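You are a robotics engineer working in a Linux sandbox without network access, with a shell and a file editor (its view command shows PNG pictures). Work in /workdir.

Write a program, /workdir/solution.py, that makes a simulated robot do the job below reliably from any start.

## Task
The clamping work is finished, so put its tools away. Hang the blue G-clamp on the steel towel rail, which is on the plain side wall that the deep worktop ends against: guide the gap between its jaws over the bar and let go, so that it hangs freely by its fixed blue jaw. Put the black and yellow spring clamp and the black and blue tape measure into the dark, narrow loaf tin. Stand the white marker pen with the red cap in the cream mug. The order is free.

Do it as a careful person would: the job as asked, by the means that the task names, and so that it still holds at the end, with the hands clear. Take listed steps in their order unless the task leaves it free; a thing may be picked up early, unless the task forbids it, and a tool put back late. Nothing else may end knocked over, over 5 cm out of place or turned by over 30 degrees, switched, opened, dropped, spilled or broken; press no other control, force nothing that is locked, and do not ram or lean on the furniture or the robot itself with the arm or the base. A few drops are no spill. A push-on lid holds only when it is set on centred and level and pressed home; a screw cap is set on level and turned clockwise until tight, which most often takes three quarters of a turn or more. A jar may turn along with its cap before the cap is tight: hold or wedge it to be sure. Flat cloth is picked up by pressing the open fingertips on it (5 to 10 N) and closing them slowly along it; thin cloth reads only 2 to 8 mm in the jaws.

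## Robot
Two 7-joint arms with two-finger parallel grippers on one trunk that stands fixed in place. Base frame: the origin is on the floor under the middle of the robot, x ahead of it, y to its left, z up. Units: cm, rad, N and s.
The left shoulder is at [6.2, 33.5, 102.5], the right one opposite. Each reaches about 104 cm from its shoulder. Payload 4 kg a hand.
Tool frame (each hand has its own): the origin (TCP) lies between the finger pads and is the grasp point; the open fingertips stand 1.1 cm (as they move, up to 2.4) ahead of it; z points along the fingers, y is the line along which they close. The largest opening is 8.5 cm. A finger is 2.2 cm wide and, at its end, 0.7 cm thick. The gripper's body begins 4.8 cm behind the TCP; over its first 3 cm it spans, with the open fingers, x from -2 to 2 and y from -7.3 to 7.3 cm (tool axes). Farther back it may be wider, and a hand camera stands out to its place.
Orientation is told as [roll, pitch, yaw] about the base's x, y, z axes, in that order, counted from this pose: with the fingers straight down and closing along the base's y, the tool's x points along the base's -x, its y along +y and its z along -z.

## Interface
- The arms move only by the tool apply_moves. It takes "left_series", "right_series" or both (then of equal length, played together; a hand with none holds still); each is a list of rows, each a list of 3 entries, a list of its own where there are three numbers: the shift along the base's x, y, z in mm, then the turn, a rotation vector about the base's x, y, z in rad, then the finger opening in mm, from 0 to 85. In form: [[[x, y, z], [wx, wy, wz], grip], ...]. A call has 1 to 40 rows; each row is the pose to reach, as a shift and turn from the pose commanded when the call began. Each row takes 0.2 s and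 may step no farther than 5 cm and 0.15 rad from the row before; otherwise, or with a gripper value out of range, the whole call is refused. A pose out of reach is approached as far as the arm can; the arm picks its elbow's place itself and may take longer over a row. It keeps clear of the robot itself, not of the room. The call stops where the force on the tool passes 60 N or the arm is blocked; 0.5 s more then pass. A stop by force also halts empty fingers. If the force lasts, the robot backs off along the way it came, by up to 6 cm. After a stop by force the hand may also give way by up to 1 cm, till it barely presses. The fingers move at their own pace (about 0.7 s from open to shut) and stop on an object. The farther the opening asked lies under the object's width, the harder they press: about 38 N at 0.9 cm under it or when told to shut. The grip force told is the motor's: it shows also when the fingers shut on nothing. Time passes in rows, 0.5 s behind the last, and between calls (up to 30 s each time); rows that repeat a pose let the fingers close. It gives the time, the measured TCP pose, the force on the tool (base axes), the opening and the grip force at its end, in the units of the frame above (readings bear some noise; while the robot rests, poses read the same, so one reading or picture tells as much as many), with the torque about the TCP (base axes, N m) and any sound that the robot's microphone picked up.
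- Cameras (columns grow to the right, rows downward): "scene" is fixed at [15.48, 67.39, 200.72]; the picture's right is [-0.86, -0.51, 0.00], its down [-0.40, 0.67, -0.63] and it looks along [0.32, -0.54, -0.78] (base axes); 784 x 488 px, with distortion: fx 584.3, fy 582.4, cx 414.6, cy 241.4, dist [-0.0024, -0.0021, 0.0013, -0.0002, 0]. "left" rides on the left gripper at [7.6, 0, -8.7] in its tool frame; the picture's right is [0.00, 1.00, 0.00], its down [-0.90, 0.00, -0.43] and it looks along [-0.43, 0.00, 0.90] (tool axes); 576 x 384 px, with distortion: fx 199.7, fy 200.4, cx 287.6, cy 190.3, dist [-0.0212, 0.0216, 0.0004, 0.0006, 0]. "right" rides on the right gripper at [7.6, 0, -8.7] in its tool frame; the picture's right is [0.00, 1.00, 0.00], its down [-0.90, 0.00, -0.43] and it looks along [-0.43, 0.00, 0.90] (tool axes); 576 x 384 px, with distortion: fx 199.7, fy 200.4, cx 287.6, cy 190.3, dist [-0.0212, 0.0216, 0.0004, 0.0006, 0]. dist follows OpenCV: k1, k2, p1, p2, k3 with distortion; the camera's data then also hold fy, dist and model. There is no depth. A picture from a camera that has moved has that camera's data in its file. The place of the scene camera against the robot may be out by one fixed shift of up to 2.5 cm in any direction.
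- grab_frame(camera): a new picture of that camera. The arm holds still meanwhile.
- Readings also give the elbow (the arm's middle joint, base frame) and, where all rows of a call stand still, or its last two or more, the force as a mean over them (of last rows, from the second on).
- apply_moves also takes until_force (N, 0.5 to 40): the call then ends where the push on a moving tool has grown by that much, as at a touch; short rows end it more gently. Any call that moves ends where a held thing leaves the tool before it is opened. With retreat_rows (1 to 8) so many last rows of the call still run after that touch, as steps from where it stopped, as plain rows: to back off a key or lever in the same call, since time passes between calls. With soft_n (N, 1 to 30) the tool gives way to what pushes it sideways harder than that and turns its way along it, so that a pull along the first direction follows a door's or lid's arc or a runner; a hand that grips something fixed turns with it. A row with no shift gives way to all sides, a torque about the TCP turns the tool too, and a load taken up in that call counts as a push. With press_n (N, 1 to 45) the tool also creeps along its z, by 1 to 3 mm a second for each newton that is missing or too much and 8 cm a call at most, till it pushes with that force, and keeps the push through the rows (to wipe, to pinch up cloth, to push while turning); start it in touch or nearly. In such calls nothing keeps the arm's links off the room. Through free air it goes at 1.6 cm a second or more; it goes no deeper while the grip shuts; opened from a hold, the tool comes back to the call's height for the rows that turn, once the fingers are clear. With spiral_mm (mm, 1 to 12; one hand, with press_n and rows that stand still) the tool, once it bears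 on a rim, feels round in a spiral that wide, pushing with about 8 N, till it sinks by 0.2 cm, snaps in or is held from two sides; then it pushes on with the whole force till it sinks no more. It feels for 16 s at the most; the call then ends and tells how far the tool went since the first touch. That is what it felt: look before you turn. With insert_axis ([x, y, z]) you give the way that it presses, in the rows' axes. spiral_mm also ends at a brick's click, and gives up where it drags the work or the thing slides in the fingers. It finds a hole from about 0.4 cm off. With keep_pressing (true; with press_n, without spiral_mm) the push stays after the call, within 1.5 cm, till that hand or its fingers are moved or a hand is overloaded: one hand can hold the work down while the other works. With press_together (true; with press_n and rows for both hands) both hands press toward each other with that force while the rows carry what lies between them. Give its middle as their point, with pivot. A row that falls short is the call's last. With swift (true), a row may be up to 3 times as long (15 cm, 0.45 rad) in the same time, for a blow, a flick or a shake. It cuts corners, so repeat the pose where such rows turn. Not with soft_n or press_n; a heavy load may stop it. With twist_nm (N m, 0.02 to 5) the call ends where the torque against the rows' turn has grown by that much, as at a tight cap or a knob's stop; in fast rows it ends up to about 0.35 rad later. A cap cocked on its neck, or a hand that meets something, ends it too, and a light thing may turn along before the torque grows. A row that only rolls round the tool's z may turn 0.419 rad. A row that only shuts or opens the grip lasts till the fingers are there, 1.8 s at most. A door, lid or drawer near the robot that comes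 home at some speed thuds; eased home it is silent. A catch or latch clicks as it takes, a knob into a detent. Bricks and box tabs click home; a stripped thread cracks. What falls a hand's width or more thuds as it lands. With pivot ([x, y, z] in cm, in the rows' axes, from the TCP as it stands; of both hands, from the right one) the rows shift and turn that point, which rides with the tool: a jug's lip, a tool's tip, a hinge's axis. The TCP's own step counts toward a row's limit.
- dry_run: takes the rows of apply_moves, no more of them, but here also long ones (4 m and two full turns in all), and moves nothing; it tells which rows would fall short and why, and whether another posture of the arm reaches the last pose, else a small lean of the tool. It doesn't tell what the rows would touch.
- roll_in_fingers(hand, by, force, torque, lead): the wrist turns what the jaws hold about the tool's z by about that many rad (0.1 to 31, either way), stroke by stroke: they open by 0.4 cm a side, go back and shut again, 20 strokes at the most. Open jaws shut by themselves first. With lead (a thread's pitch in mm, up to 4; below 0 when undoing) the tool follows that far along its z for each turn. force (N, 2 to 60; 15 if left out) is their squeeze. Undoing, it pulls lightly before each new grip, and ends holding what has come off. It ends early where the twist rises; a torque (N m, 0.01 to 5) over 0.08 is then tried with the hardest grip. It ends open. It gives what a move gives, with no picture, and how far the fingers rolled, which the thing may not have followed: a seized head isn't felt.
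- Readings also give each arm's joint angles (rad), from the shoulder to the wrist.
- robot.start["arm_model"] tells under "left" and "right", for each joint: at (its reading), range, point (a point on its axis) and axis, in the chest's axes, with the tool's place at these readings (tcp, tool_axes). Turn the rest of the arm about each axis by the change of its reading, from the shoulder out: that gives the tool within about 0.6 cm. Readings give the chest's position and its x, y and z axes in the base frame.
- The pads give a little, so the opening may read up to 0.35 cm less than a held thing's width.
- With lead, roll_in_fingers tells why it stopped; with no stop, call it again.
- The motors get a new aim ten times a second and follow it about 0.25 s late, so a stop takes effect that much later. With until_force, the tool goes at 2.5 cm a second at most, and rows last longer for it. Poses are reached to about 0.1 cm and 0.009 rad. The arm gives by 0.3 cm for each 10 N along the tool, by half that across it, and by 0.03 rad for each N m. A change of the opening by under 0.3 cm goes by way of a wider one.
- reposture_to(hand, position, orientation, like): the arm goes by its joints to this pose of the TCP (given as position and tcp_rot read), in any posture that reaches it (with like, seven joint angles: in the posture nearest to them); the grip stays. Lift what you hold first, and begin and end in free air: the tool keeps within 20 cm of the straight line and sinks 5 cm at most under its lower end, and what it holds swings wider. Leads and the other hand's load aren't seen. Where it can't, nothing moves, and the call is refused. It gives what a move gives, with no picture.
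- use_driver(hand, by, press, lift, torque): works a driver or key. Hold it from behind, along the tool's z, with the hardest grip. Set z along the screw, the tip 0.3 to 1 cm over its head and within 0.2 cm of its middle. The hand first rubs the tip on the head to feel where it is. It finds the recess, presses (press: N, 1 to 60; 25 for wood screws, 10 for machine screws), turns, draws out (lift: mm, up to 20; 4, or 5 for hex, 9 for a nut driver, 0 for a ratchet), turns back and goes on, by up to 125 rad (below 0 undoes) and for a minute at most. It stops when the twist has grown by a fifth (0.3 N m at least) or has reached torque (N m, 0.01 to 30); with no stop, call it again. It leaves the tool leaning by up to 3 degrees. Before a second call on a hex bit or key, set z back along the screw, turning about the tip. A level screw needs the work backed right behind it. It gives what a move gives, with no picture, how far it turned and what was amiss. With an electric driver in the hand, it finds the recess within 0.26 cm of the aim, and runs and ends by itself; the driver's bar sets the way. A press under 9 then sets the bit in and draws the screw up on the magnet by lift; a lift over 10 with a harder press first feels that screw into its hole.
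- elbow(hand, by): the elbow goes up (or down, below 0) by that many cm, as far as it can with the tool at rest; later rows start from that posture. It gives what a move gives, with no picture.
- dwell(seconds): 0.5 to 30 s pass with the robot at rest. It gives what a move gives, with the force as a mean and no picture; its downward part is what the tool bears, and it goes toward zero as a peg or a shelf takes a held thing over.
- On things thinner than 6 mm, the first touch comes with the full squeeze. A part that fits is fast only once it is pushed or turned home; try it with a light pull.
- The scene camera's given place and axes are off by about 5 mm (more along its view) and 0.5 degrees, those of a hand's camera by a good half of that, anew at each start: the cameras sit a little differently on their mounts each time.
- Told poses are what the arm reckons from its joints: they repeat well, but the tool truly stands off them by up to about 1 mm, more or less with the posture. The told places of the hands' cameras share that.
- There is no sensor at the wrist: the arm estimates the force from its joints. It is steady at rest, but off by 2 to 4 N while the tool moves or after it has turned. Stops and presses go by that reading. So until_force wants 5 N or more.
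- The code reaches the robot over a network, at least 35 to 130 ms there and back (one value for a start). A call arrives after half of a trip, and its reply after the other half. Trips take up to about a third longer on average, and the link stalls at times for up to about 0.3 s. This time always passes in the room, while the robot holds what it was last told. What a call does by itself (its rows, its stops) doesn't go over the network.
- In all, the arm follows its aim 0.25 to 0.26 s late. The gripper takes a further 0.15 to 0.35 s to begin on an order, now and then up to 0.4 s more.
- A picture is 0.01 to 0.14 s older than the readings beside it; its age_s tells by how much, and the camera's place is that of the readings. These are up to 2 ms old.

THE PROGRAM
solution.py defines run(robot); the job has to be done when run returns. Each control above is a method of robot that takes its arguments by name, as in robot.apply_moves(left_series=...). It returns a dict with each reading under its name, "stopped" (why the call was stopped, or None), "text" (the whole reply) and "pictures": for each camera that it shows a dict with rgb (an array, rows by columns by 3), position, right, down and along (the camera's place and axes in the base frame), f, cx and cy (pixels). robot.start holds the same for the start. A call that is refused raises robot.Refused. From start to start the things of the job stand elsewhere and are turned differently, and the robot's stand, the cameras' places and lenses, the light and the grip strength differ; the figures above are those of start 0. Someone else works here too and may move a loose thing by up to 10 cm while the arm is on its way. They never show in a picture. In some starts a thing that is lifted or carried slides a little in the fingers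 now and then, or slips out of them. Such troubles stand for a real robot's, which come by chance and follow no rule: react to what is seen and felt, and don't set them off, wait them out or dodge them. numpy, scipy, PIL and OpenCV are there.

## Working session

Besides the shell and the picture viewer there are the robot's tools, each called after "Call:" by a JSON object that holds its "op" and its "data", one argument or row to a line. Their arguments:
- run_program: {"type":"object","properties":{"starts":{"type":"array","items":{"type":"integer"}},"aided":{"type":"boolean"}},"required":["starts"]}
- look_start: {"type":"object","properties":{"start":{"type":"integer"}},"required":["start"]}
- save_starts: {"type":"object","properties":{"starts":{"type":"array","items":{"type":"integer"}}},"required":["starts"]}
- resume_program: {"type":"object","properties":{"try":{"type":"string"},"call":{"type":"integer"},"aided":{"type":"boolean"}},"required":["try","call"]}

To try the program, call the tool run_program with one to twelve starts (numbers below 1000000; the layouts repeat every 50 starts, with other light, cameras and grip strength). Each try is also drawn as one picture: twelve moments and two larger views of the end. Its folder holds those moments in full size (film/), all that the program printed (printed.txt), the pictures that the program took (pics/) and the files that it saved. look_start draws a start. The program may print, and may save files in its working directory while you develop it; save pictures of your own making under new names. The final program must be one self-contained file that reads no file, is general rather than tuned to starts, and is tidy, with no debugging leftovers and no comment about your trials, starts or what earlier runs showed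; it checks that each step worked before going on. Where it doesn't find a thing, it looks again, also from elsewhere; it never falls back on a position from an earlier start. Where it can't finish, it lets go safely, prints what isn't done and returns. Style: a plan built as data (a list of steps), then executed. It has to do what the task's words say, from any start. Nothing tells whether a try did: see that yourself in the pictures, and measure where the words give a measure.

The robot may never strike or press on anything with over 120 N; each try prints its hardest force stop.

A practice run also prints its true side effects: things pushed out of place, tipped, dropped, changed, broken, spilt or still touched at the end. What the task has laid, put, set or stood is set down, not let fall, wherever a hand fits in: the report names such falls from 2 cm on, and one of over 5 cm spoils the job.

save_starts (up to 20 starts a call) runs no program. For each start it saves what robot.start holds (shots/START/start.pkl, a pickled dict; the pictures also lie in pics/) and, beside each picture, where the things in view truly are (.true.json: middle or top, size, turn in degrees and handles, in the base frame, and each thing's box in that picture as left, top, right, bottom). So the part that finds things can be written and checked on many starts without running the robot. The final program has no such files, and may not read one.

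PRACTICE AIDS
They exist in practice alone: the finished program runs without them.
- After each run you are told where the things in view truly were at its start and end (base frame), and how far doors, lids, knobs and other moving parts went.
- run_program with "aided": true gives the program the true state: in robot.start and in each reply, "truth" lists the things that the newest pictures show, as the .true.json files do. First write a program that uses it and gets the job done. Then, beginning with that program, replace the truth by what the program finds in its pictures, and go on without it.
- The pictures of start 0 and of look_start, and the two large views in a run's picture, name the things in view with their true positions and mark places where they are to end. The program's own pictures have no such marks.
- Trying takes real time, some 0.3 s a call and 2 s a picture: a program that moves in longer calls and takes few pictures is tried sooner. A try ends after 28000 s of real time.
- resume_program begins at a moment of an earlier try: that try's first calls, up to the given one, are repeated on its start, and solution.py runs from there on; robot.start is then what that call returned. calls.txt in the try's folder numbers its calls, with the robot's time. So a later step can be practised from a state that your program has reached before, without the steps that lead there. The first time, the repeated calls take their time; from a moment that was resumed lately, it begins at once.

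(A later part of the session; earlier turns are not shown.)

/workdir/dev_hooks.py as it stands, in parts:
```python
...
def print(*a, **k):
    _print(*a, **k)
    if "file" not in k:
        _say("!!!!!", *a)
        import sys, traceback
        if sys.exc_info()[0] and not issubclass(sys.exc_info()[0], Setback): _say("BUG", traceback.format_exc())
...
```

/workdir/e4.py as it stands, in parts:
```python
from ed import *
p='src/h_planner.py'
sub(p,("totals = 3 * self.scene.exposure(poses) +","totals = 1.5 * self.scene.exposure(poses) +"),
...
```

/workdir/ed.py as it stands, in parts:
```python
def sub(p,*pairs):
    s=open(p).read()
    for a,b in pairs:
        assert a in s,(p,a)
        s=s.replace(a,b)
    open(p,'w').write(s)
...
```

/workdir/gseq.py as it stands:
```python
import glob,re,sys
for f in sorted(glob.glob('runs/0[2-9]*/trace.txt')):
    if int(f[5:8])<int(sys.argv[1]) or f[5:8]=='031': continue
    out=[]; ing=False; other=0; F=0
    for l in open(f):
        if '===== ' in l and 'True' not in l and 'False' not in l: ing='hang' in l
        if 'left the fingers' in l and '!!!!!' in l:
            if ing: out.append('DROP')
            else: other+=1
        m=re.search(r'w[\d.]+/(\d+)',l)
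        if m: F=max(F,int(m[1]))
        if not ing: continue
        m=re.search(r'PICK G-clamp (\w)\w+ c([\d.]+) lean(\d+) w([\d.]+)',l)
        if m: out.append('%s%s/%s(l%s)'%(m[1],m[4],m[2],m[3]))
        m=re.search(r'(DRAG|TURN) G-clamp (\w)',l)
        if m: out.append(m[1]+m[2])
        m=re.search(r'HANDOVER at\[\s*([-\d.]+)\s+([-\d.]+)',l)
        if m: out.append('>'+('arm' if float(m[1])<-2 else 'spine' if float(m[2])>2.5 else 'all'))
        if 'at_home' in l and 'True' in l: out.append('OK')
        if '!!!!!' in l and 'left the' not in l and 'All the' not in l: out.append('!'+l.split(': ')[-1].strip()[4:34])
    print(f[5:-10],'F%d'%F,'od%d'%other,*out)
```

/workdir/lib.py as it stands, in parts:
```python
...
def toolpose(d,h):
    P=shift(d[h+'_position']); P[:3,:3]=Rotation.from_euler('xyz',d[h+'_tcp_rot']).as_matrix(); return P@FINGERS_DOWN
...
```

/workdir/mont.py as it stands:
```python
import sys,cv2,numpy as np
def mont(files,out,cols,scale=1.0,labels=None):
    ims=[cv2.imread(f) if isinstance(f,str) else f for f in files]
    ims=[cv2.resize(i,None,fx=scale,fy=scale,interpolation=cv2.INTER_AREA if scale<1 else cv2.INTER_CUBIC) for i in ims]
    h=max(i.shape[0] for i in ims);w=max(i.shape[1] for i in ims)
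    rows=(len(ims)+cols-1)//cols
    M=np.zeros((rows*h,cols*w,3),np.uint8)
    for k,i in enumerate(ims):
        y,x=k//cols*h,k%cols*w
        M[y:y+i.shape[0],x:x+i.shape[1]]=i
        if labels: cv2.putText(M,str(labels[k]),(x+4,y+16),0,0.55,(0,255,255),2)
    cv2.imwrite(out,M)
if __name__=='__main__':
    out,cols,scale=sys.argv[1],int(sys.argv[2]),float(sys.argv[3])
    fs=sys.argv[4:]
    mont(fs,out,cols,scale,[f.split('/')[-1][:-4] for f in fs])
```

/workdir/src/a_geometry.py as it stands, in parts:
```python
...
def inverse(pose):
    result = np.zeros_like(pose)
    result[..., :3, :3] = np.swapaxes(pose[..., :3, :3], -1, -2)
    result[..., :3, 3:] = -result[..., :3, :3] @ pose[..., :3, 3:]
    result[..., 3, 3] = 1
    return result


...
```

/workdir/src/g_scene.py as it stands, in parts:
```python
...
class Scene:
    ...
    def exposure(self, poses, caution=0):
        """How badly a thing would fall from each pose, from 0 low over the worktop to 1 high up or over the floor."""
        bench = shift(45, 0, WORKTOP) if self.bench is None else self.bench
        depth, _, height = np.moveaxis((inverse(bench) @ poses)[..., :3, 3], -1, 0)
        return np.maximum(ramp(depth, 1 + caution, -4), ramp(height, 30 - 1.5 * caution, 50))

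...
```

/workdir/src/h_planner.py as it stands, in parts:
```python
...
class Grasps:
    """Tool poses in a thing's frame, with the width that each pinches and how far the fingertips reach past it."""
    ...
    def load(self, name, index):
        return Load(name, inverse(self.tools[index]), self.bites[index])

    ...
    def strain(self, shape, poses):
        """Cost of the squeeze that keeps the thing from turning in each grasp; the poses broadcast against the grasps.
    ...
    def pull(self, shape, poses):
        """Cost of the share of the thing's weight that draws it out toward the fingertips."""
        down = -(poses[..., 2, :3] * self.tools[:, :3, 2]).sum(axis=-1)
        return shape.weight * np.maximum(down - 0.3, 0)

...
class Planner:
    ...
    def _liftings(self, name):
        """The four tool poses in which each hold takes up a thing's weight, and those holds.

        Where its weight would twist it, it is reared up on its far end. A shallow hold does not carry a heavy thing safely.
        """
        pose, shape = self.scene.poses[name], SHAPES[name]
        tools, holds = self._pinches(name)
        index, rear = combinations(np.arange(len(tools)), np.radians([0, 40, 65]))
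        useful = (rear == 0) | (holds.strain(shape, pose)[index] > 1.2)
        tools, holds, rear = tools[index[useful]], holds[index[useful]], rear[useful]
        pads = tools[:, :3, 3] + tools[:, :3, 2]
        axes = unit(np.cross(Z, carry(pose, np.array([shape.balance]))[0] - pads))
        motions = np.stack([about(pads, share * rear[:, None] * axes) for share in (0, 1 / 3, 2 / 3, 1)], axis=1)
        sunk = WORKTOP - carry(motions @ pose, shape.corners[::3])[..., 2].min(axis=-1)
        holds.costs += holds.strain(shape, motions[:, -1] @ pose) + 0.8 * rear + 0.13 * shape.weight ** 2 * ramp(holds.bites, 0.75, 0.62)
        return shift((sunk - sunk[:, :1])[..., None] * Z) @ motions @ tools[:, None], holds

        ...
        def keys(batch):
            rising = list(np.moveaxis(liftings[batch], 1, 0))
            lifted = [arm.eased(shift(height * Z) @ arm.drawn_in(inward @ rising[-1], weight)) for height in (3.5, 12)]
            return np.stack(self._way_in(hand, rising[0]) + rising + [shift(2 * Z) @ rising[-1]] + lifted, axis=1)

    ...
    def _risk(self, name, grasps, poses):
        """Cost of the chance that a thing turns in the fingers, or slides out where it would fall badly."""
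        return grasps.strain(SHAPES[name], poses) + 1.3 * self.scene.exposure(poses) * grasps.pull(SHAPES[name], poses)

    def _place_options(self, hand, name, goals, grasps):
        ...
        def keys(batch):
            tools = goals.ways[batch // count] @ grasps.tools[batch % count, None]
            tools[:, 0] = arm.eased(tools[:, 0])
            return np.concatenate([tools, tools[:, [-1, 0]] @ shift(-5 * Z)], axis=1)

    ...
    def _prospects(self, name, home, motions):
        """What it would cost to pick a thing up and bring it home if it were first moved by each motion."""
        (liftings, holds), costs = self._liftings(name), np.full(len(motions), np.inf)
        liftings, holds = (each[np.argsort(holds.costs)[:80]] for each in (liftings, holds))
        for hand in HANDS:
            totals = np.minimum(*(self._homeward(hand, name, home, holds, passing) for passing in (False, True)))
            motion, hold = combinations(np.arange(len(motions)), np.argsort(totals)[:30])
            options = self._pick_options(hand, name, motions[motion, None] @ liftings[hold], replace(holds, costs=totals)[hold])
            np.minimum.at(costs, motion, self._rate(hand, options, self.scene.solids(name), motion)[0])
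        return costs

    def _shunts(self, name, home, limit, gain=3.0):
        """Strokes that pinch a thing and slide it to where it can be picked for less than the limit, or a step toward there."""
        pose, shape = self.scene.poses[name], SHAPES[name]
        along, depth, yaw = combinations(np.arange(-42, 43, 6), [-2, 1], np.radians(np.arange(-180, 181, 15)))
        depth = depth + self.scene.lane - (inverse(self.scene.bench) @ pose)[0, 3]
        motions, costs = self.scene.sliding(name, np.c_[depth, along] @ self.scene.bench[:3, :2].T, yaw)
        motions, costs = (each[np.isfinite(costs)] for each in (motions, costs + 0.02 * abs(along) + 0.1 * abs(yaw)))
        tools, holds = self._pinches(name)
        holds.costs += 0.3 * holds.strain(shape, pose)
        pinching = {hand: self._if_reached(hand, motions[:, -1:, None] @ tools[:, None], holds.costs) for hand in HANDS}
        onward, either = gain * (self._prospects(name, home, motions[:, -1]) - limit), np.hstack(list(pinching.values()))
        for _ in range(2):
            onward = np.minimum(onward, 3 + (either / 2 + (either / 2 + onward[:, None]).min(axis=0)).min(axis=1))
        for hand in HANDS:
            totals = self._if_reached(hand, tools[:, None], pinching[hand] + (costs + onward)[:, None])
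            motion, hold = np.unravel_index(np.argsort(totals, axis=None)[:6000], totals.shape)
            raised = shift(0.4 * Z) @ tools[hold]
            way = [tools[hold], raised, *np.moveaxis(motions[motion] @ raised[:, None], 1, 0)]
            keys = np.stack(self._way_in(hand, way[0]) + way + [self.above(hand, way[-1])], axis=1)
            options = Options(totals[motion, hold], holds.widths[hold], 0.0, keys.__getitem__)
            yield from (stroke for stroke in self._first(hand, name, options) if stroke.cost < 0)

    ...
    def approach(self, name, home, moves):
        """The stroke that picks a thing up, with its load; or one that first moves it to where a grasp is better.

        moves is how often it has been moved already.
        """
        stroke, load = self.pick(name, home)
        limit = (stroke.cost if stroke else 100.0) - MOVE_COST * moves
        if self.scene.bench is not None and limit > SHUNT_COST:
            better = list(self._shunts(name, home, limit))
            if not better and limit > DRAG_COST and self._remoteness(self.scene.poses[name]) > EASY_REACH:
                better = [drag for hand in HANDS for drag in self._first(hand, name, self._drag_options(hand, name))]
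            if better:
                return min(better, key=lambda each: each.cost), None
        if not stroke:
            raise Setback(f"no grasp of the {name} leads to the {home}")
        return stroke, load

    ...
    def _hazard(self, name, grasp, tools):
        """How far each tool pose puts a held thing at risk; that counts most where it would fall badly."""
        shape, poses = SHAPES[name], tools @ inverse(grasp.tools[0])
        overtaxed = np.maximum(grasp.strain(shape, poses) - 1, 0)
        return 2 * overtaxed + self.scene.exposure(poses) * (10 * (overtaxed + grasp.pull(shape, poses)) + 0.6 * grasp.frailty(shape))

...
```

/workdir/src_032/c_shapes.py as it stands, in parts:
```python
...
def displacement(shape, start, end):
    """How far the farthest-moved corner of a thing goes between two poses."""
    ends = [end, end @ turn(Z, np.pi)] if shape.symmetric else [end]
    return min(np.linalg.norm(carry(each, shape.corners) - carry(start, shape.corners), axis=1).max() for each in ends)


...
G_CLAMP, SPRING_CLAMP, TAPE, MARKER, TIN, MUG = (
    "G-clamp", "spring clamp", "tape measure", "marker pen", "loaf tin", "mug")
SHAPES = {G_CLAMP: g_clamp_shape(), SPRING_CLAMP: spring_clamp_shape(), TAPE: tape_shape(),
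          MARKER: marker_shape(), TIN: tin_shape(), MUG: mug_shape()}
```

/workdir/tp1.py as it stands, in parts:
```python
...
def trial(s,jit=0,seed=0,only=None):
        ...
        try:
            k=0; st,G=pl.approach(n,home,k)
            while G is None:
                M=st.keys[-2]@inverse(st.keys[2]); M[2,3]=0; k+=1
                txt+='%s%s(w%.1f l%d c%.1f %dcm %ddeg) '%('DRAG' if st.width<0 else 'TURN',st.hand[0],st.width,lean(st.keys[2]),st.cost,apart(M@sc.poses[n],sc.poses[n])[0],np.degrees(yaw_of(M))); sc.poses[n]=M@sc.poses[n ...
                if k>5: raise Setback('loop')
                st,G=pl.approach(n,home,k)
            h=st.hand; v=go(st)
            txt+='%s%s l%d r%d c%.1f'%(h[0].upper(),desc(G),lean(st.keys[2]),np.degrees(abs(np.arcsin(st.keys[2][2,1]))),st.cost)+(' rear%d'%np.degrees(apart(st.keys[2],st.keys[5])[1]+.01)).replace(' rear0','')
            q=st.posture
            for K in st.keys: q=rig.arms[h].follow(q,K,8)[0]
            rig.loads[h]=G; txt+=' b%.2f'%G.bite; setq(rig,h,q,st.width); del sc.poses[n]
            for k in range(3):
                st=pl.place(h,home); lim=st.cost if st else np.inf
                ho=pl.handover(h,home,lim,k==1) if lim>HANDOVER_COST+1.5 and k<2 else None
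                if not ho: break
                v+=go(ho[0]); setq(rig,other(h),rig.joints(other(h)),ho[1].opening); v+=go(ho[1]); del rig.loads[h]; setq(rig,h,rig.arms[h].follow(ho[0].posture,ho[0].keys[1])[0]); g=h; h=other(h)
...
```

```bash
cd /workdir && python3 gseq.py 33; for r in 033_start23 033_start2; do echo == $r; awk '/hang the G/{f=1} f' runs/$r/trace.txt | grep -v "viewpoint\|look \|spot\|scan" | cut -c1-170; done
```

```text
033_start1 F23 od0 TURNl TURNl !G-clamp is no longer where it  TURNl r2.3/8.0(l45) OK
033_start13 F28 od0 TURNr TURNl r2.3/10.7(l35) OK
033_start133 F38 od0 TURNl r2.3/7.8(l45) OK
033_start2 F22 od0 TURNr r2.3/12.2(l28) !right hand has no way to the t >spine >all OK
033_start23 F27 od0 TURNr l2.3/11.0(l36) DROP l2.3/11.8(l36) >all OK
033_start5 F23 od0 TURNl TURNl r2.3/7.4(l36) OK
== 033_start23
  48.6  16 ===== hang the G-clamp on the towel rail
  48.6  23    best grasp G-clamp right c14.8 lean21 w2.3
  48.6  30 TURN G-clamp right c-10.1 lean0 w7.7 from (63.3 -30.2 91.0 y-147) to (62.0 -26.2 91.5 y47) tip [ 0.4  1.2 -2. ]
  66.6  30    repost l (30.9 32.9 130.6 y-91) w8.50/0 F [-2. -1. -3.]  
  71.1  31    repost r (65.8 -28.9 109.5 y67) w8.50/0 F [-0.  4.  2.]  
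  73.7  31    repost r (63.5 -31.2 103.4 y32) w8.50/0 F [-1.  4.  2.]  
  78.2  32    apply_ r (63.6 -31.4 96.3 y32) w8.50/0 F [ 0.  0. -1.]  
  78.2  32    confirm #10r G-clamp True
  81.8  32    apply_ r (63.5 -31.4 91.4 y32) w8.50/0 F [0. 1. 1.]  
  83.7  32    apply_ r (63.6 -31.3 91.5 y32) w7.60/26 F [0. 0. 1.]  
  84.5  32    apply_ r (63.6 -31.3 91.5 y32) w7.60/26 F [ 0. -0. -4.]  
  86.7  32    apply_ r (63.3 -30.4 91.9 y0) w7.60/26 F [ 0. -1. -4.]  
  88.9  32    apply_ r (62.8 -29.5 91.8 y-32) w7.60/26 F [-1.  1. -5.]  
  91.1  32    apply_ r (62.2 -28.2 91.7 y-66) w7.60/26 F [ 2. -0. -4.]  
  93.4  32    apply_ r (61.8 -26.9 91.8 y-98) w7.60/26 F [-0. -2. -5.]  
  95.6  32    apply_ r (61.6 -25.3 91.8 y-132) w7.60/26 F [-0.  0. -2.]  
  97.0  32    apply_ r (61.6 -25.3 91.8 y-132) w8.50/0 F [0. 0. 1.]  
  99.3  32    apply_ r (61.5 -25.4 103.9 y-132) w8.50/0 F [-0. -0. -1.]  
 101.7  33    repost r (67.0 -21.3 111.0 y-100) w8.50/0 F [0. 1. 0.]  
 101.7  44    best grasp G-clamp left c11.0 lean36 w2.3
 101.7  44 PICK G-clamp left c11.0 lean36 w2.3 at[-3.6  0.2  0.2] z[ 0.   -0.41 -0.91] y[-1. -0.  0.] bite0.86
 116.9  44    repost r (60.3 -27.0 116.9 y-54) w8.50/0 F [0. 2. 1.]  
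 120.1  44    repost r (51.8 -30.8 122.9 y-6) w8.50/0 F [1. 3. 1.]  
 123.4  44    repost r (41.7 -32.8 127.8 y42) w8.50/0 F [1. 2. 2.]  
 126.6  44    repost r (30.9 -32.9 130.6 y91) w8.50/0 F [-1.  2.  1.]  
 129.1  44    repost l (50.2 20.0 127.7 y-77) w8.50/0 F [-3. -1. -2.]  
 131.5  44    repost l (61.0 -2.4 118.7 y-62) w8.50/0 F [-2. -1. -2.]  
 134.0  44    repost l (58.9 -28.2 104.6 y-43) w8.50/0 F [-4. -2. -2.]  
 137.3  46    apply_ l (58.9 -28.1 104.6 y-43) w4.28/0 F [-3. -3. -4.]  
 141.1  46    apply_ l (56.9 -26.1 96.9 y-42) w4.28/0 F [ 0. -2.  2.]  
 141.1  48    confirm #13l G-clamp True
 145.9  48    apply_ l (58.8 -27.9 92.5 y-42) w4.28/0 F [-1.  2.  0.]  
 147.3  48    apply_ l (58.8 -27.9 92.6 y-42) w2.28/27 F [-1.  2.  1.]  
 149.8  48    dwell after: stopped in row 10 (left hand): the held thing left the tool; the commanded pose is now the measured one
 152.6  48    apply_ l (59.1 -27.4 99.4 y-22) w1.99/0 F [ 0.  1. -0.]  
 152.6  48 !!!!! hang the G-clamp on the towel rail: the G-clamp left the fingers
 155.4  48    apply_ l (63.2 -27.1 114.8 y-11) w1.99/0 F [-1.  1.  0.]  
 159.1  49    apply_ l (63.2 -27.1 114.8 y-11) w8.50/0 F [-2.  1.  0.]  
 162.7  51    repost l (61.4 -22.3 107.1 y-43) w8.50/0 F [-2.  0. -1.]  
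 164.0  51    repost l (63.3 -18.1 108.5 y-50) w8.50/0 F [-1.  1. -1.]  
 164.0  62    best grasp G-clamp left c11.8 lean36 w2.3
 164.0  62 PICK G-clamp left c11.8 lean36 w2.3 at[-3.6  0.2  0.3] z[ 0.   -0.41 -0.91] y[1. 0. 0.] bite0.84
 178.9  62    repost l (80.5 -21.4 124.7 y-109) w8.50/0 F [1. 2. 0.]  
 181.8  62    repost l (66.4 -38.9 124.8 y-152) w8.50/0 F [ 2.  3. -0.]  
 184.8  63    repost l (57.9 -28.4 104.5 y141) w8.50/0 F [ 3.  5. -0.]  
 188.2  64    apply_ l (58.0 -28.4 104.6 y141) w4.31/0 F [3. 3. 1.]  
 192.0  64    apply_ l (56.0 -27.2 96.9 y141) w4.31/0 F [ 2. -1. -0.]  
 192.0  65    confirm #17l G-clamp True
 196.2  65    apply_ l (57.8 -28.7 92.7 y141) w4.31/0 F [-3.  2. -0.]  
 198.5  65    apply_ l (57.9 -28.7 92.7 y140) w2.20/27 F [-0.  3.  1.]  
 204.4  65    apply_ l (63.3 -28.1 106.4 y168) w2.20/26 F [-4.  1. -5.]  
 206.4  65    apply_ l (63.4 -28.0 114.8 y169) w2.20/27 F [-3.  0. -4.]  
 206.4  66    fit_load #18l d0.73 at[-3.6  0.1 -0. ] z[-0.03 -0.42 -0.91] y[ 1.   -0.02 -0.03]
 206.4  66 PLACE towel rail None 
 206.4  69 HANDOVER at[0.4 1.  1.9] z[0. 0. 1.] y[-0. -1.  0.]
 212.3  69    repost l (63.2 -23.7 119.8 y176) w2.20/27 F [-4.  0. -6.]  
 215.7  70    repost r (38.9 -29.7 111.3 y105) w8.50/0 F [ 1.  1. -0.]  
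 215.7  70 REFUSED right from [-0.602, 0.227, -0.258, 1.595, -0.497, 1.672, 2.201] to [-0.83, 0.74, -0.39, 1.76, -1.46, 1.5, 2.54] other [0.522, 0.932, 0.305, 0.845, 1.34
 217.9  70    repost r (48.2 -25.1 112.9 y115) w8.50/0 F [ 1.  2. -0.]  
 217.9  70 REFUSED right from [-0.717, 0.487, -0.332, 1.674, -0.974, 1.588, 2.363] to [-0.83, 0.74, -0.39, 1.76, -1.46, 1.5, 2.54] other [0.522, 0.932, 0.305, 0.845, 1.34
 219.6  70    repost r (53.8 -26.7 114.2 y140) w8.50/0 F [ 2.  1. -0.]  
 219.6  70 REFUSED right from [-0.773, 0.614, -0.36, 1.716, -1.215, 1.55, 2.45] to [-0.83, 0.74, -0.39, 1.76, -1.46, 1.5, 2.54] other [0.524, 0.932, 0.305, 0.845, 1.344, 
 220.8  70    repost r (56.6 -28.6 114.5 y175) w8.50/0 F [ 1.  2. -0.]  
 221.9  70    repost r (59.5 -31.2 114.5 y-151) w8.50/0 F [2. 1. 1.]  
 221.9  71    fit_load #19l #20r d0.29 at[-3.6  0.3  0. ] z[-0.03 -0.39 -0.92] y[ 1.   -0.01 -0.03]
 224.8  71    apply_ r (59.8 -31.4 114.8 y-151) w8.50/0 F [-1.  1.  1.]  
 228.7  71    apply_ r (63.3 -24.3 115.8 y-151) w8.50/0 F [-0. -0. -2.]  
 230.6  71    apply_ r (63.2 -24.3 115.8 y-152) w7.60/26 F [ 3. -1. -1.]  
 232.8  71    apply_ l (63.2 -23.7 119.7 y176) w4.24/0 F [-5.  1.  0.]  
 234.6  71    apply_ l (63.7 -15.7 120.3 y176) w4.24/0 F [-4.  1.  1.]  
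 237.8  71    repost l (82.6 2.5 142.0 y-126) w4.24/0 F [-4.  2.  1.]  
 241.1  71    repost l (80.4 29.8 147.4 y-86) w4.24/0 F [-4.  1. -1.]  
 244.2  71    repost l (60.7 40.0 138.0 y-75) w4.24/0 F [-5. -1. -1.]  
 247.3  71    repost l (30.9 32.9 130.7 y-91) w4.24/0 F [-3. -2. -0.]  
 247.3  72    fit_load #21r d0.76 at[0.1 1.  1.4] z[-0.01  0.05  1.  ] y[-0.05 -1.    0.04]
 247.3  89 PLACE towel rail right c3.5 lean87 w7.6 (21.4 -67.3 102.6 y-90)
 272.5  94    repost r (65.9 -23.4 129.1 y136) w7.60/26 F [ 0.  0. -6.]  
 275.3  94    repost r (62.0 -24.6 111.6 y72) w7.56/25 F [-0.  2. -6.]  
 278.4  94    repost r (59.5 -36.5 116.3 y50) w7.56/25 F [-1.  2. -6.]  
 280.4  94    repost r (65.2 -46.1 115.7 y42) w7.56/25 F [-2.  1. -8.]  
 282.4  94    repost r (48.3 -55.7 114.1 y36) w7.52/24 F [-2.  2. -8.]  
 284.3  94    repost r (28.9 -57.7 114.8 y94) w7.39/22 F [ -3.   2. -10.]  
 286.0  94    repost r (20.9 -56.2 105.3 y96) w7.39/22 F [-4.  2. -9.]  
 286.0  95    fit_load #22l #23r d1.77 at[0.1 1.1 1.5] z[0.09 0.14 0.99] y[-0.01 -0.99  0.14]
 286.0  96 PLACE towel rail right c2.8 lean93 w7.4 (21.4 -67.3 102.6 y-90)
 288.7  96    apply_ r (20.9 -56.2 105.1 y157) w7.39/22 F [-3.  2. -9.]  
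 290.7  96    apply_ r (20.9 -59.8 104.8 y157) w7.39/22 F [-1. -1. -4.]  
 294.1  96    apply_ r (20.9 -66.7 104.4 y157) w7.39/22 F [ 0.  1. -5.]  
 296.3  96    dwell after: stopped in row 9 (right hand): the force on the tool changed by as much as was asked; the commanded pose now lies on the row's line, as far alo
 297.7  96    apply_ r (20.8 -66.7 103.2 y153) w7.39/22 F [ 0. -4. -6.]  
 299.1  96    apply_ r (20.9 -66.7 103.2 y158) w8.50/0 F [ 1. -1. -0.]  
 302.2  96    apply_ r (25.3 -53.9 104.7 y154) w8.50/0 F [-0. -2. -1.]  
 303.8  96    apply_ l (31.0 32.9 130.6 y-91) w8.47/0 F [-5. -0. -1.]  
 307.1  96    repost r (35.7 -57.3 112.1 y77) w8.50/0 F [-0. -1.  0.]  
 307.1  96    at_home #24r G-clamp True (23.1 -68.2 102.8 y173) (23.1 -68.2 102.8 y173) m0.84 v1.00 o0.48
 307.1  96 ===== True
 307.1  96 ===== take the hands clear
 309.6  96    repost r (36.1 -47.2 116.4 y73) w8.50/0 F [ 1. -1.  1.]  
 312.3  96    repost r (30.9 -32.9 130.6 y91) w8.50/0 F [ 2. -0.  2.]  
 312.3  96 ===== True
 312.3  96 !!!!! All the tools are put away.
== 033_start2
  52.5  17 ===== hang the G-clamp on the towel rail
  52.5  20    best grasp G-clamp right c15.4 lean33 w2.3
  52.5  23 TURN G-clamp right c-11.0 lean36 w7.7 from (83.9 -27.0 91.0 y-121) to (82.0 -28.7 91.5 y118) tip [-1.   1.1 -1.2]
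  63.9  23    repost l (54.2 26.1 126.3 y-54) w8.50/0 F [2. 6. 4.]  
  66.9  23    repost l (31.0 32.9 130.6 y-91) w8.50/0 F [1. 3. 2.]  
  69.2  23    repost r (84.6 -27.8 103.8 y65) w8.50/0 F [-6.  3.  4.]  
  73.8  24    apply_ r (82.9 -30.5 95.8 y58) w8.50/0 F [-1.  1. -0.]  
  73.8  24    confirm #10r G-clamp True
  77.4  24    apply_ r (84.5 -27.9 91.7 y58) w8.50/0 F [-1. -2. -2.]  
  79.5  24    apply_ r (84.5 -27.9 91.9 y58) w7.67/21 F [ 3. -0.  0.]  
  80.2  24    apply_ r (84.5 -27.9 91.9 y57) w7.67/21 F [-1. -0. -2.]  
  82.0  24    apply_ r (84.1 -28.2 92.1 y34) w7.63/21 F [ 0.  2. -2.]  
  83.8  24    apply_ r (83.5 -28.4 92.2 y10) w7.63/21 F [-3. -2. -4.]  
  85.8  24    apply_ r (82.7 -28.7 92.2 y-13) w7.63/21 F [ 2.  2. -3.]  
  87.5  24    apply_ r (81.8 -28.8 92.2 y-37) w7.63/20 F [-3.  0. -2.]  
  89.3  24    apply_ r (81.0 -28.9 92.1 y-61) w7.63/21 F [ 1.  0. -2.]  
  90.7  24    apply_ r (81.1 -28.9 92.2 y-61) w8.50/0 F [ 1. -0.  0.]  
  93.2  24    apply_ r (81.0 -28.8 104.1 y-69) w8.50/0 F [ 0. -2.  3.]  
  95.9  25    repost r (79.1 -27.3 107.1 y-51) w8.50/0 F [ 2. -0. -2.]  
  98.3  25    repost r (81.0 -25.8 110.3 y-25) w8.50/0 F [3. 0. 0.]  
  98.3  32    best grasp G-clamp right c12.2 lean28 w2.3
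  98.3  32 PICK G-clamp right c12.2 lean28 w2.3 at[-3.6  0.1  0.2] z[ 0.   -0.21 -0.98] y[-1. -0.  0.] bite0.87
 108.7  32    repost r (83.2 -32.2 104.6 y32) w8.50/0 F [2. 1. 1.]  
 111.8  33    apply_ r (83.2 -32.2 104.6 y32) w4.36/0 F [4. 1. 1.]  
 115.3  33    apply_ r (81.7 -33.0 97.3 y29) w4.36/0 F [-4. -2. -1.]  
 115.3  34    confirm #13r G-clamp True
 119.4  34    apply_ r (83.0 -32.2 92.6 y29) w4.36/0 F [-1.  2. -1.]  
 120.8  34    apply_ r (83.0 -32.2 92.7 y29) w2.27/21 F [-1. -1.  0.]  
 125.3  34    apply_ r (84.6 -31.6 106.1 y46) w2.23/21 F [-3.  0. -1.]  
 127.1  34    apply_ r (84.5 -31.6 114.8 y47) w2.23/22 F [-4.  1. -4.]  
 127.1  35    fit_load #14r d1.79 at[-3.6  0.2 -0.2] z[-0.1  -0.15 -0.98] y[-1.    0.03  0.09]
 127.1  35 PLACE towel rail right c9.6 lean62 w2.2 (17.8 -66.4 103.3 y-36)
 127.1  35 HANDOVER None
 135.9  41    repost r (88.3 -29.0 123.5 y61) w2.23/21 F [-1.  1. -3.]  
 139.0  41    repost r (90.6 -22.5 121.3 y59) w2.27/21 F [-3. -0. -4.]  
 142.0  41    repost r (91.3 -21.5 122.9 y-86) w2.27/21 F [-0. -1. -4.]  
 144.9  41    repost r (90.0 -26.1 121.5 y-112) w2.27/21 F [ 1. -3. -4.]  
 147.1  41    repost r (80.6 -45.3 121.0 y-99) w2.23/21 F [ 4. -1. -7.]  
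 149.6  41    repost r (65.1 -48.9 124.3 y-89) w2.23/21 F [ 7. -3. -9.]  
 151.7  41    repost r (45.9 -57.9 123.7 y-86) w2.20/21 F [ 7. -1. -8.]  
 153.7  41    repost r (26.0 -54.5 120.5 y-80) w2.20/22 F [  8.  -2. -10.]  
 155.4  41    repost r (19.1 -55.9 112.0 y-102) w2.20/21 F [ 7. -1. -9.]  
 156.7  41    repost r (15.6 -55.4 104.8 y-104) w2.02/21 F [ 7. -3. -8.]  
 156.7  42    fit_load #15l #16r d11.08 at[-3.9 -0.  -0. ] z[ 0.66 -0.09 -0.75] y[-0.75 -0.07 -0.66]
 156.7  42 PLACE towel rail None 
 156.7  42 !!!!! hang the G-clamp on the towel rail: the right hand has no way to the towel rail any more
 156.7  43    fit_load #17r d0.00 at[-3.9 -0.  -0. ] z[ 0.66 -0.09 -0.75] y[-0.75 -0.07 -0.66]
 156.7  43 PLACE towel rail None 
 156.7  45 HANDOVER at[4.6 3.7 0.6] z[0. 0. 1.] y[-0. -1.  0.]
 185.7  66    repost r (27.4 -50.7 124.4 y-71) w2.02/22 F [ 11.  -3. -12.]  
 188.1  66    repost r (34.5 -44.1 127.1 y-37) w2.02/21 F [  9.  -2. -13.]  
 190.5  66    repost r (40.5 -34.5 128.1 y0) w2.02/21 F [ 11.  -1. -13.]  
 192.7  66    repost r (46.1 -25.2 126.6 y17) w2.02/21 F [  9.  -2. -12.]  
 194.8  66    repost r (48.4 -10.3 122.4 y32) w2.02/22 F [ 10.  -1. -12.]  
 198.2  66    repost l (53.9 43.1 139.3 y-73) w8.50/0 F [-3.  2.  3.]  
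 198.2  66 REFUSED left from [0.044, -0.159, -0.012, 1.412, 0.545, 0.937, 1.302] to [0.13, -0.08, -0.0, 1.58, 1.11, 0.02, 0.97] other [2.327, -0.771, 2.225, 2.189, -1.689
 200.6  66    repost l (61.5 38.2 145.8 y-78) w8.50/0 F [-2.  3.  4.]  
 202.7  66    repost l (64.7 25.8 147.9 y-94) w8.50/0 F [-2.  0.  3.]  
 206.1  67    repost l (50.1 -0.4 132.4 y-160) w8.50/0 F [-2. -1.  3.]  
 206.1  68    fit_load #18l #19r d0.86 at[-3.5  0.1 -0.4] z[ 0.68 -0.06 -0.74] y[-0.74 -0.03 -0.67]
 209.4  68    apply_ l (50.2 -0.4 132.4 y-160) w4.25/0 F [-2. -2.  3.]  
 210.2  68    apply_ l (50.0 -0.3 131.7 y-159) w4.25/0 F [-1.  1. -2.]  
 214.2  68    apply_ l (53.4 -7.6 130.6 y-159) w4.25/0 F [ 1. -0.  1.]  
 215.6  68    apply_ l (53.5 -7.5 130.5 y-159) w2.16/22 F [2. 2. 1.]  
 217.2  68    apply_ r (48.4 -10.4 122.4 y32) w4.03/0 F [11.  0. -8.]  
 219.0  68    apply_ r (46.5 -17.4 119.0 y32) w4.03/0 F [12.  1. -6.]  
 221.8  68    repost r (31.8 -23.5 131.9 y3) w4.03/0 F [ 9. -0. -7.]  
 224.4  68    repost r (27.4 -25.7 129.2 y62) w4.03/0 F [ 3.  1. -1.]  
 227.1  68    repost r (31.0 -32.9 130.6 y91) w4.03/0 F [ 0.  1. -2.]  
 227.1  69    fit_load #20l d1.31 at[4.4 3.6 0.2] z[-0.07  0.19  0.98] y[ 0.03 -0.98  0.19]
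 227.1  69 PLACE towel rail None 
 227.1  72 HANDOVER at[-0.7  1.  -1.9] z[ 0.  0. -1.] y[-0.  1.  0.]
 232.9  72    apply_ r (31.0 -32.9 130.6 y91) w8.50/0 F [-1. -1. -1.]  
 236.8  73    repost l (54.4 -2.8 128.5 y-177) w2.16/22 F [-0. -2. -1.]  
 240.8  73    repost r (38.5 -23.8 124.3 y43) w8.50/0 F [ 2.  0. -3.]  
 244.3  73    repost r (44.0 -16.8 120.2 y-3) w8.50/0 F [ 2.  1. -4.]  
 247.7  73    repost r (49.7 -13.8 120.3 y-53) w8.50/0 F [ 6.  3. -6.]  
 250.7  73    repost r (54.6 -11.4 122.4 y-170) w8.50/0 F [ 9.  2. -3.]  
 250.7  75    fit_load #21l #22r d1.86 at[4.6 3.6 0.8] z[ 0.01 -0.11  0.99] y[-0.01 -0.99 -0.11]
 253.8  75    apply_ r (52.8 -11.5 123.1 y-177) w8.50/0 F [ 1.  1. -0.]  
 257.6  75    apply_ r (53.1 -3.3 122.6 y-177) w8.50/0 F [ 1. -2. -1.]  
 259.4  75    apply_ r (53.1 -3.3 122.6 y-178) w7.60/21 F [ 0. -1.  0.]  
 261.6  75    apply_ l (54.4 -2.8 128.4 y-177) w4.21/0 F [-0. -3. -0.]  
 263.4  75    apply_ l (54.0 5.2 128.4 y-177) w4.21/0 F [-1. -3.  2.]  
 266.7  75    repost l (72.9 17.2 142.1 y-115) w4.21/0 F [-0. -0.  1.]  
 270.0  75    repost l (72.0 38.0 146.9 y-82) w4.21/0 F [2. 0. 1.]  
 273.3  75    repost l (56.1 43.7 137.4 y-79) w4.21/0 F [2. 3. 2.]  
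 276.5  75    repost l (30.9 32.9 130.6 y-91) w4.21/0 F [5. 5. 2.]  
 276.5  76    fit_load #23r d0.00 at[-0.7  1.  -1.9] z[ 0.  0. -1.] y[-0.  1.  0.]
 276.5  80 PLACE towel rail right c3.5 lean90 w7.6 (20.2 -67.6 102.9 y-90)
 285.9  82    repost r (51.8 -22.9 123.7 y165) w7.60/21 F [ 2.  0. -6.]  
 287.9  82    repost r (45.3 -36.9 125.6 y135) w7.60/21 F [ 4. -2. -6.]  
 290.1  82    repost r (28.5 -53.2 107.4 y153) w7.60/22 F [ 4. -5. -7.]  
 292.3  82    repost r (20.7 -56.2 104.7 y89) w7.60/21 F [ 5. -4. -6.]  
 292.3  83    fit_load #24l #25r d0.89 at[-0.8  1.  -1.6] z[ 0.04 -0.05 -1.  ] y[-0.01  1.   -0.05]
 292.3  84 PLACE towel rail right c2.8 lean82 w7.6 (19.0 -67.6 103.0 y-22)
 294.8  84    apply_ r (19.1 -56.1 104.6 y157) w7.60/21 F [ 4. -4. -8.]  
 296.8  84    apply_ r (19.0 -59.7 104.4 y157) w7.60/21 F [ 1.  0. -4.]  
 300.2  84    apply_ r (19.1 -66.7 103.9 y157) w7.60/21 F [-1. -1. -4.]  
 302.9  84    dwell after: stopped in row 11 (right hand): the force on the tool changed by as much as was asked; the commanded pose now lies on the row's line, as far al
 304.3  84    apply_ r (19.0 -66.6 102.2 y157) w7.60/21 F [-0. -1. -5.]  
 305.7  84    apply_ r (19.0 -66.5 102.2 y157) w8.50/0 F [ 1. -2.  1.]  
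 308.7  84    apply_ r (14.1 -55.9 105.3 y156) w8.50/0 F [ 1. -1. -2.]  
 310.3  84    apply_ l (30.9 32.9 130.6 y-91) w8.50/0 F [3. 4. 1.]  
 321.8  93    repost l (43.6 0.5 126.3 y-102) w8.50/0 F [4. 4. 2.]  
 324.1  93    repost l (38.9 -30.5 121.6 y-57) w8.50/0 F [ 4.  5. -1.]  
 326.3  93    repost l (28.3 -51.7 106.6 y-18) w8.50/0 F [ 5. 10. -3.]  
 326.3  93    at_home #26l G-clamp True (19.5 -68.8 102.9 y-133) (19.5 -68.8 102.9 y-133) m0.86 v1.00 o0.56
 326.3  93 ===== True
 326.3  93 ===== take the hands clear
 328.9  93    repost l (39.1 -30.5 121.6 y-56) w8.50/0 F [3. 7. 1.]  
 331.2  93    repost l (43.9 0.5 126.2 y-102) w8.50/0 F [3. 5. 2.]  
 333.4  93    repost l (30.9 32.9 130.6 y-91) w8.50/0 F [5. 3. 1.]  
 337.3  94    repost r (28.4 -39.3 110.3 y-74) w8.50/0 F [-1.  1.  0.]  
 340.4  94    repost r (27.3 -37.0 113.7 y2) w8.50/0 F [-10.   2.   5.]  
 343.4  94    repost r (30.9 -32.9 130.6 y91) w8.50/0 F [-10.   2.   6.]  
 343.4  94 ===== True
 343.4  94 !!!!! All the tools are put away.
```

```bash
cd /workdir && cat > strn.py <<'E'
from lib import *
import pickle
# strain of the hold at each look in which the G-clamp is held before the rail
for f in sorted(glob.glob('runs/0[2-9]*/recs.pkl')):
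    if int(f[5:8])<int(sys.argv[1]): continue
    R=pickle.load(open(f,'rb')); out=[]; last=None
    for i,r in enumerate(R):
        b=r['before']; a=r.get('after',b)
        for h,(n,L) in b['loads'].items():
            if n!=G_CLAMP or b['rail'] is None: continue
            tool=toolpose(b['readings'],h); P=tool@L
            if abs((inverse(b['rail'])@P)[0,3])>22 or (inverse(b['rail'])@P)[1,3]>20: continue
            if last==b['readings']['time_s']: continue
            last=b['readings']['time_s']
            a=R[min(i+1,len(R)-1)].get('after',a)
            w=b['readings'][h+'_gripper_width']
            g=Grasps(np.array([inverse(L)]),np.array([w]),np.array([1.]),np.array([0.]))
            d=displacement(SHAPES[n],L,a['loads'][h][1]) if h in a['loads'] else -1
            out.append('w%.1f F%d N%.0f up%.2f d%.1f'%(w,b['readings'][h+'_gripper_force'],13*np.sqrt(g.strain(SHAPES[n],P))[0],P[2,2],d))
    if out and 'w7' not in out[0]: print(f[5:-9],*out,sep=' | ')
E
python3 strn.py 24
```

```text
028_start17 | w2.2 F28 N0 up0.00 d-1.0
028_start21 | w2.2 F28 N1 up0.02 d-1.0
028_start24 | w2.2 F19 N1 up-0.03 d-1.0
028_start3 | w2.2 F24 N1 up0.04 d-1.0
028_start30 | w2.1 F43 N4 up-0.13 d-1.0
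028_start35 | w2.2 F32 N1 up0.03 d-1.0
028_start7 | w2.2 F25 N1 up-0.03 d-1.0
030_start107 | w2.2 F26 N1 up-0.03 d-1.0
030_start131 | w2.2 F40 N2 up-0.05 d-1.0
030_start37 | w2.3 F39 N0 up-0.00 d-1.0
030_start50 | w2.2 F36 N1 up-0.03 d-1.0
030_start63 | w2.2 F20 N4 up-0.10 d1.3 | w2.2 F19 N2 up-0.04 d-1.0
030_start67 | w2.2 F42 N0 up-0.00 d-1.0
030_start70 | w2.3 F39 N1 up-0.01 d-1.0
030_start83 | w2.2 F43 N1 up0.02 d-1.0
032_start101 | w2.2 F25 N2 up0.04 d-1.0
032_start105 | w2.1 F29 N1 up-0.02 d3.0 | w2.1 F28 N2 up-0.04 d-1.0
032_start113 | w2.2 F33 N2 up-0.04 d-1.0
032_start117 | w2.1 F27 N6 up0.17 d3.8 | w2.1 F27 N6 up0.17 d-1.0
032_start120 | w2.2 F40 N1 up-0.03 d-1.0
032_start137 | w2.2 F32 N0 up-0.00 d-1.0
032_start55 | w2.2 F42 N1 up-0.02 d-1.0
032_start63 | w2.2 F19 N4 up-0.10 d-1.0
032_start83 | w2.2 F43 N1 up-0.04 d-1.0
033_start1 | w2.2 F22 N1 up0.00 d-1.0
033_start13 | w2.3 F27 N1 up0.01 d-1.0
033_start133 | w2.2 F37 N0 up-0.00 d-1.0
033_start2 | w2.0 F21 N12 up0.36 d11.1 | w7.6 F21 N1 up-0.00 d-1.0
033_start5 | w2.1 F22 N0 up0.00 d5.8 | w2.1 F22 N12 up0.35 d-1.0
```

```bash
cd /workdir && cat > /tmp/p4.py <<'E'
import sys; sys.path.insert(0,'/workdir')
from ed import *
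h='src/h_planner.py'
sub(h,("np.radians([0, 40, 65]))","np.radians([0, 40, 65, 78]))"),
("for share in (0, 1 / 3, 2 / 3, 1)]","for share in np.linspace(0, 1, 5)]"),
("The four tool poses","The tool poses"),
("grasp.strain(shape, poses) - 1, 0)","grasp.strain(shape, poses) - 0.35, 0)"),
('''        return grasps.strain(SHAPES[name], poses) + 1.3 * self.scene.exposure(poses) * grasps.pull(SHAPES[name], poses)
''','''        strain = grasps.strain(SHAPES[name], poses)
        return strain + self.scene.exposure(poses) * (3 * strain + 1.3 * grasps.pull(SHAPES[name], poses))
'''),
('''        motions, costs = (each[np.isfinite(costs)] for each in (motions, costs + 0.02 * abs(along) + 0.1 * abs(yaw)))
''','''        costs += 0.02 * abs(along) + 0.1 * abs(yaw)
        motions, costs, places = (each[np.isfinite(costs)] for each in (motions, costs, np.c_[along, depth, 23 * yaw]))
        gains, near = np.minimum(self._prospects(name, home, motions[:, -1]) - limit, 1), cdist(places, places) < 7
'''),
("onward, either = gain * (self._prospects(name, home, motions[:, -1]) - limit), np.hstack","onward, either = 3 * np.maximum(gains, near @ gains / near.sum(axis=1)), np.hstack"),
(", limit, gain=3.0)",", limit)"),
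("[:80]] for each","[:120]] for each"))
sub('tp1.py',("st.keys[5])[1]","st.keys[6])[1]"))
E
python3 /tmp/p4.py && ONLY=G- bash g40.sh
```

```text
0 | G-:TURNr(w7.7 l24 c-28.8 7cm -59deg) R(-3.6,0 x) l42 r0 c9.8 rear78 b0.76 put l86 c6.3 sk-35 v3 21s | N12/3,d0.1,M0.0
1 | G-:TURNl(w2.3 l30 c-26.2 12cm -59deg) TURNl(w7.7 l24 c-14.9 7cm -90deg) R(-3.6,0 x) l42 r0 c7.5 rear78 b0.76 put l88 c4.4 sk12 v4 31s | N13/2,d0.0,M0.0
2 | G-:TURNr(w7.7 l36 c-14.2 6cm -134deg) R(-3.6,0 x) l18 r0 c9.0 rear78 b0.94 put l90 c5.5 sk12 v6 22s | N16/6,d0.1,M0.0
3 | G-:L(-3.6,0 x) l42 r0 c10.1 rear78 b0.76 put l86 c6.1 sk-35 v4 11s | N12/8,d0.1,M0.0
4 | G-:R(-3.6,0 x) l18 r0 c8.3 rear65 b0.94 put l89 c4.6 sk0 v6 14s | N13/8,d0.2,M0.0
5 | G-:TURNl(w7.7 l24 c-14.7 12cm 0deg) TURNl(w7.7 l0 c-15.0 2cm 164deg) R(-3.6,0 x) l30 r0 c6.8 rear78 b0.84 put l88 c4.0 sk0 v3 33s | N17/8,d0.0,M0.0
6 | G-:TURNl(w7.7 l0 c-16.7 8cm 179deg) R(-3.6,0 x) l18 r0 c7.7 rear78 b0.94 put l87 c5.0 sk0 v5 27s | N17/5,d0.2,M0.0
7 | G-:L(-3.6,0 x) l18 r0 c9.2 rear78 b0.94 put l87 c5.6 sk-35 v1 12s | N9/8,d0.1,M0.0
8 | G-:L(-3.6,0 x) l42 r0 c9.7 rear78 b0.76 put l87 c6.1 sk-25 v4 15s | N9/9,d0.1,M0.0
9 | G-:R(-3.6,0 x) l30 r0 c8.4 rear78 b0.84 put l89 c4.7 sk12 v4 12s | N12/2,d0.0,M1.5
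10 | G-:L(-3.6,0 x) l42 r0 c12.0 rear65 b0.76 >R(-1.1,1 y) e0.0(8,25) put l76 c3.7 sk35 v6 13s | N18/0,d0.0,M0.0 N4/2,d0.3,M0.1
11 | G-:R(-3.6,0 x) l30 r0 c7.2 rear78 b0.84 put l88 c4.4 sk0 v3 11s | N13/5,d0.2,M0.0
12 | G-:R(-3.6,0 x) l6 r0 c7.1 rear78 b1.04 put l87 c4.6 sk-12 v5 9s | N14/7,d0.2,M0.0
13 | G-:TURNr(w7.7 l36 c-39.4 11cm -29deg) TURNl(w7.7 l12 c-25.3 1cm -59deg) R(-3.6,0 x) l30 r0 c6.6 rear78 b0.84 put l88 c3.8 sk0 v4 32s | N20/0,d0.0,M0.2
14 | G-:TURNr(w7.7 l0 c-10.3 5cm -105deg) L(-3.6,0 x) l18 r0 c10.4 rear78 b0.94 >R(-0.7,1 y) e0.0(5,30) put l88 c3.5 sk25 v4 36s | N5/0,d0.0,M0.0 N7/3,d0.3,M0.0
15 | G-:L(-3.6,0 x) l30 r0 c7.6 rear78 b0.84 put l87 c4.3 sk-25 v3 11s | N11/3,d0.1,M0.0
16 | G-:TURNr(w7.7 l0 c-12.5 1cm -105deg) L(-3.6,0 x) l42 r0 c9.8 rear78 b0.76 put l86 c6.3 sk-35 v6 34s | N19/1,d0.1,M0.0
17 | G-:R(-3.6,0 x) l42 r0 c7.5 rear78 b0.76 put l88 c4.3 sk0 v5 10s | N15/1,d0.0,M0.0
18 | G-:TURNl(w7.7 l0 c-12.1 7cm 135deg) R(-3.6,0 x) l30 r0 c8.5 rear78 b0.84 put l89 c4.7 sk12 v4 28s | N11/6,d0.0,M1.4
19 | G-:TURNr(w7.7 l0 c-11.5 6cm 59deg) L(-3.6,0 x) l6 r0 c10.2 rear78 b1.04 >R(-0.7,1 y) e0.0(2,26) put l88 c3.4 sk25 v5 38s | N4/0,d0.0,M0.0 N11/2,d0.1,M0.0
20 | G-:TURNl(w7.7 l36 c-5.3 12cm -45deg) R(-3.6,0 x) l42 r0 c10.3 rear40 b0.76 put l88 c4.1 sk0 v2 19s | N29/2,d0.1,M0.1
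21 | G-:R(-3.6,0 x) l6 r0 c7.3 rear78 b1.04 put l89 c3.5 sk-12 v3 9s | N9/8,d0.1,M0.0
22 | G-:R(-3.6,0 x) l30 r0 c8.1 rear78 b0.84 put l89 c4.8 sk12 v6 23s | N22/0,d0.0,M0.0
23 | G-:TURNr(w7.7 l0 c-10.2 10cm -164deg) L(-3.6,0 x) l30 r0 c10.5 rear78 b0.84 >R(0.4,1 y) e0.0(3,28) put l88 c3.5 sk35 v5 39s | N6/0,d0.0,M0.0 N5/1,d0.1,M0.0
24 | G-:TURNl(w7.7 l0 c-12.1 5cm 150deg) R(-3.6,0 x) l42 r0 c8.6 rear78 b0.76 put l87 c5.0 sk-25 v4 25s | N16/1,d0.1,M0.0
25 | G-:R(-3.6,0 x) l30 r0 c8.4 rear78 b0.84 put l87 c5.5 sk12 v5 20s | N12/8,d0.2,M0.0
26 | G-:L(-3.6,0 x) l42 r0 c11.7 rear78 b0.76 >R(-0.2,1 y) e0.0(5,26) put l88 c3.8 sk35 v5 13s | N6/0,d0.0,M0.0 N2/2,d0.3,M0.0
27 | G-:L(-3.6,0 x) l6 r0 c10.8 rear78 b1.04 >R(0.4,1 y) e0.2(2,33) put l88 c3.9 sk35 v6 14s | N14/0,d0.0,M0.0 N1/1,d0.2,M0.0
28 | G-:L(-3.6,0 x) l42 r0 c8.4 rear78 b0.76 FAIL route 73s | 
29 | G-:L(-3.6,0 x) l18 r0 c10.7 rear78 b0.94 >R(0.8,1 y) e0.0(2,28) put l96 c3.7 sk25 v5 24s | N7/0,d0.0,M0.0 N4/1,d0.0,M0.0
30 | G-:R(-3.6,0 x) l18 r0 c7.6 rear78 b0.94 put l89 c3.8 sk0 v3 8s | N10/6,d0.0,M0.0
31 | G-:TURNl(w7.7 l36 c-35.1 5cm -45deg) R(-3.6,0 x) l30 r0 c6.6 rear78 b0.84 put l88 c3.8 sk0 v2 23s | N9/9,d0.3,M0.0
32 | G-:R(-3.6,0 x) l6 r0 c7.9 rear78 b1.04 put l89 c3.9 sk-12 v4 8s | N11/7,d0.0,M0.0
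33 | G-:TURNl(w7.7 l36 c-30.2 9cm -14deg) TURNl(w7.7 l12 c-21.0 0cm 0deg) TURNl(w7.7 l12 c-17.4 0cm 0deg) TURNl(w7.7 l12 c-13.8 0cm 0deg) TURNl(w7.7 l12 c-10.2 0cm 0deg) L(0.2,1 y) l12 r0 c17.7 b0.51 >R(-3.6,-0 x) e1.0(-4,30) put l87 c4.0 sk25 v6 68s | N4/1,d0.3,M0.0 N4/4,d0.1,M0.0
34 | G-:L(-3.6,0 x) l30 r0 c11.4 rear78 b0.84 >R(0.4,1 y) e0.6(-2,24) put l88 c4.2 sk35 v6 16s | N7/6,d0.0,M0.0 N1/1,d0.3,M0.0
35 | G-:R(-3.6,0 x) l42 r0 c8.6 rear78 b0.76 put l87 c5.0 sk-25 v5 14s | N13/1,d0.1,M0.0
36 | G-:L(-3.6,0 x) l42 r0 c11.0 rear78 b0.76 >R(-0.2,1 y) e0.2(9,33) put l88 c3.6 sk35 v4 12s | N7/0,d0.0,M0.0 N3/2,d0.2,M0.0
37 | G-:R(-3.6,0 x) l42 r0 c7.7 rear78 b0.76 put l88 c4.3 sk0 v5 10s | N17/4,d0.0,M1.0
38 | G-:TURNl(w7.7 l0 c-20.4 8cm 149deg) L(-3.6,0 x) l30 r0 c7.8 rear78 b0.84 put l87 c4.6 sk-25 v5 33s | N19/1,d0.1,M0.0
39 | G-:TURNl(w7.7 l12 c-17.1 2cm 89deg) L(-3.6,0 x) l42 r0 c9.0 rear78 b0.76 put l87 c5.4 sk-25 v4 21s | N14/7,d0.1,M0.0
```

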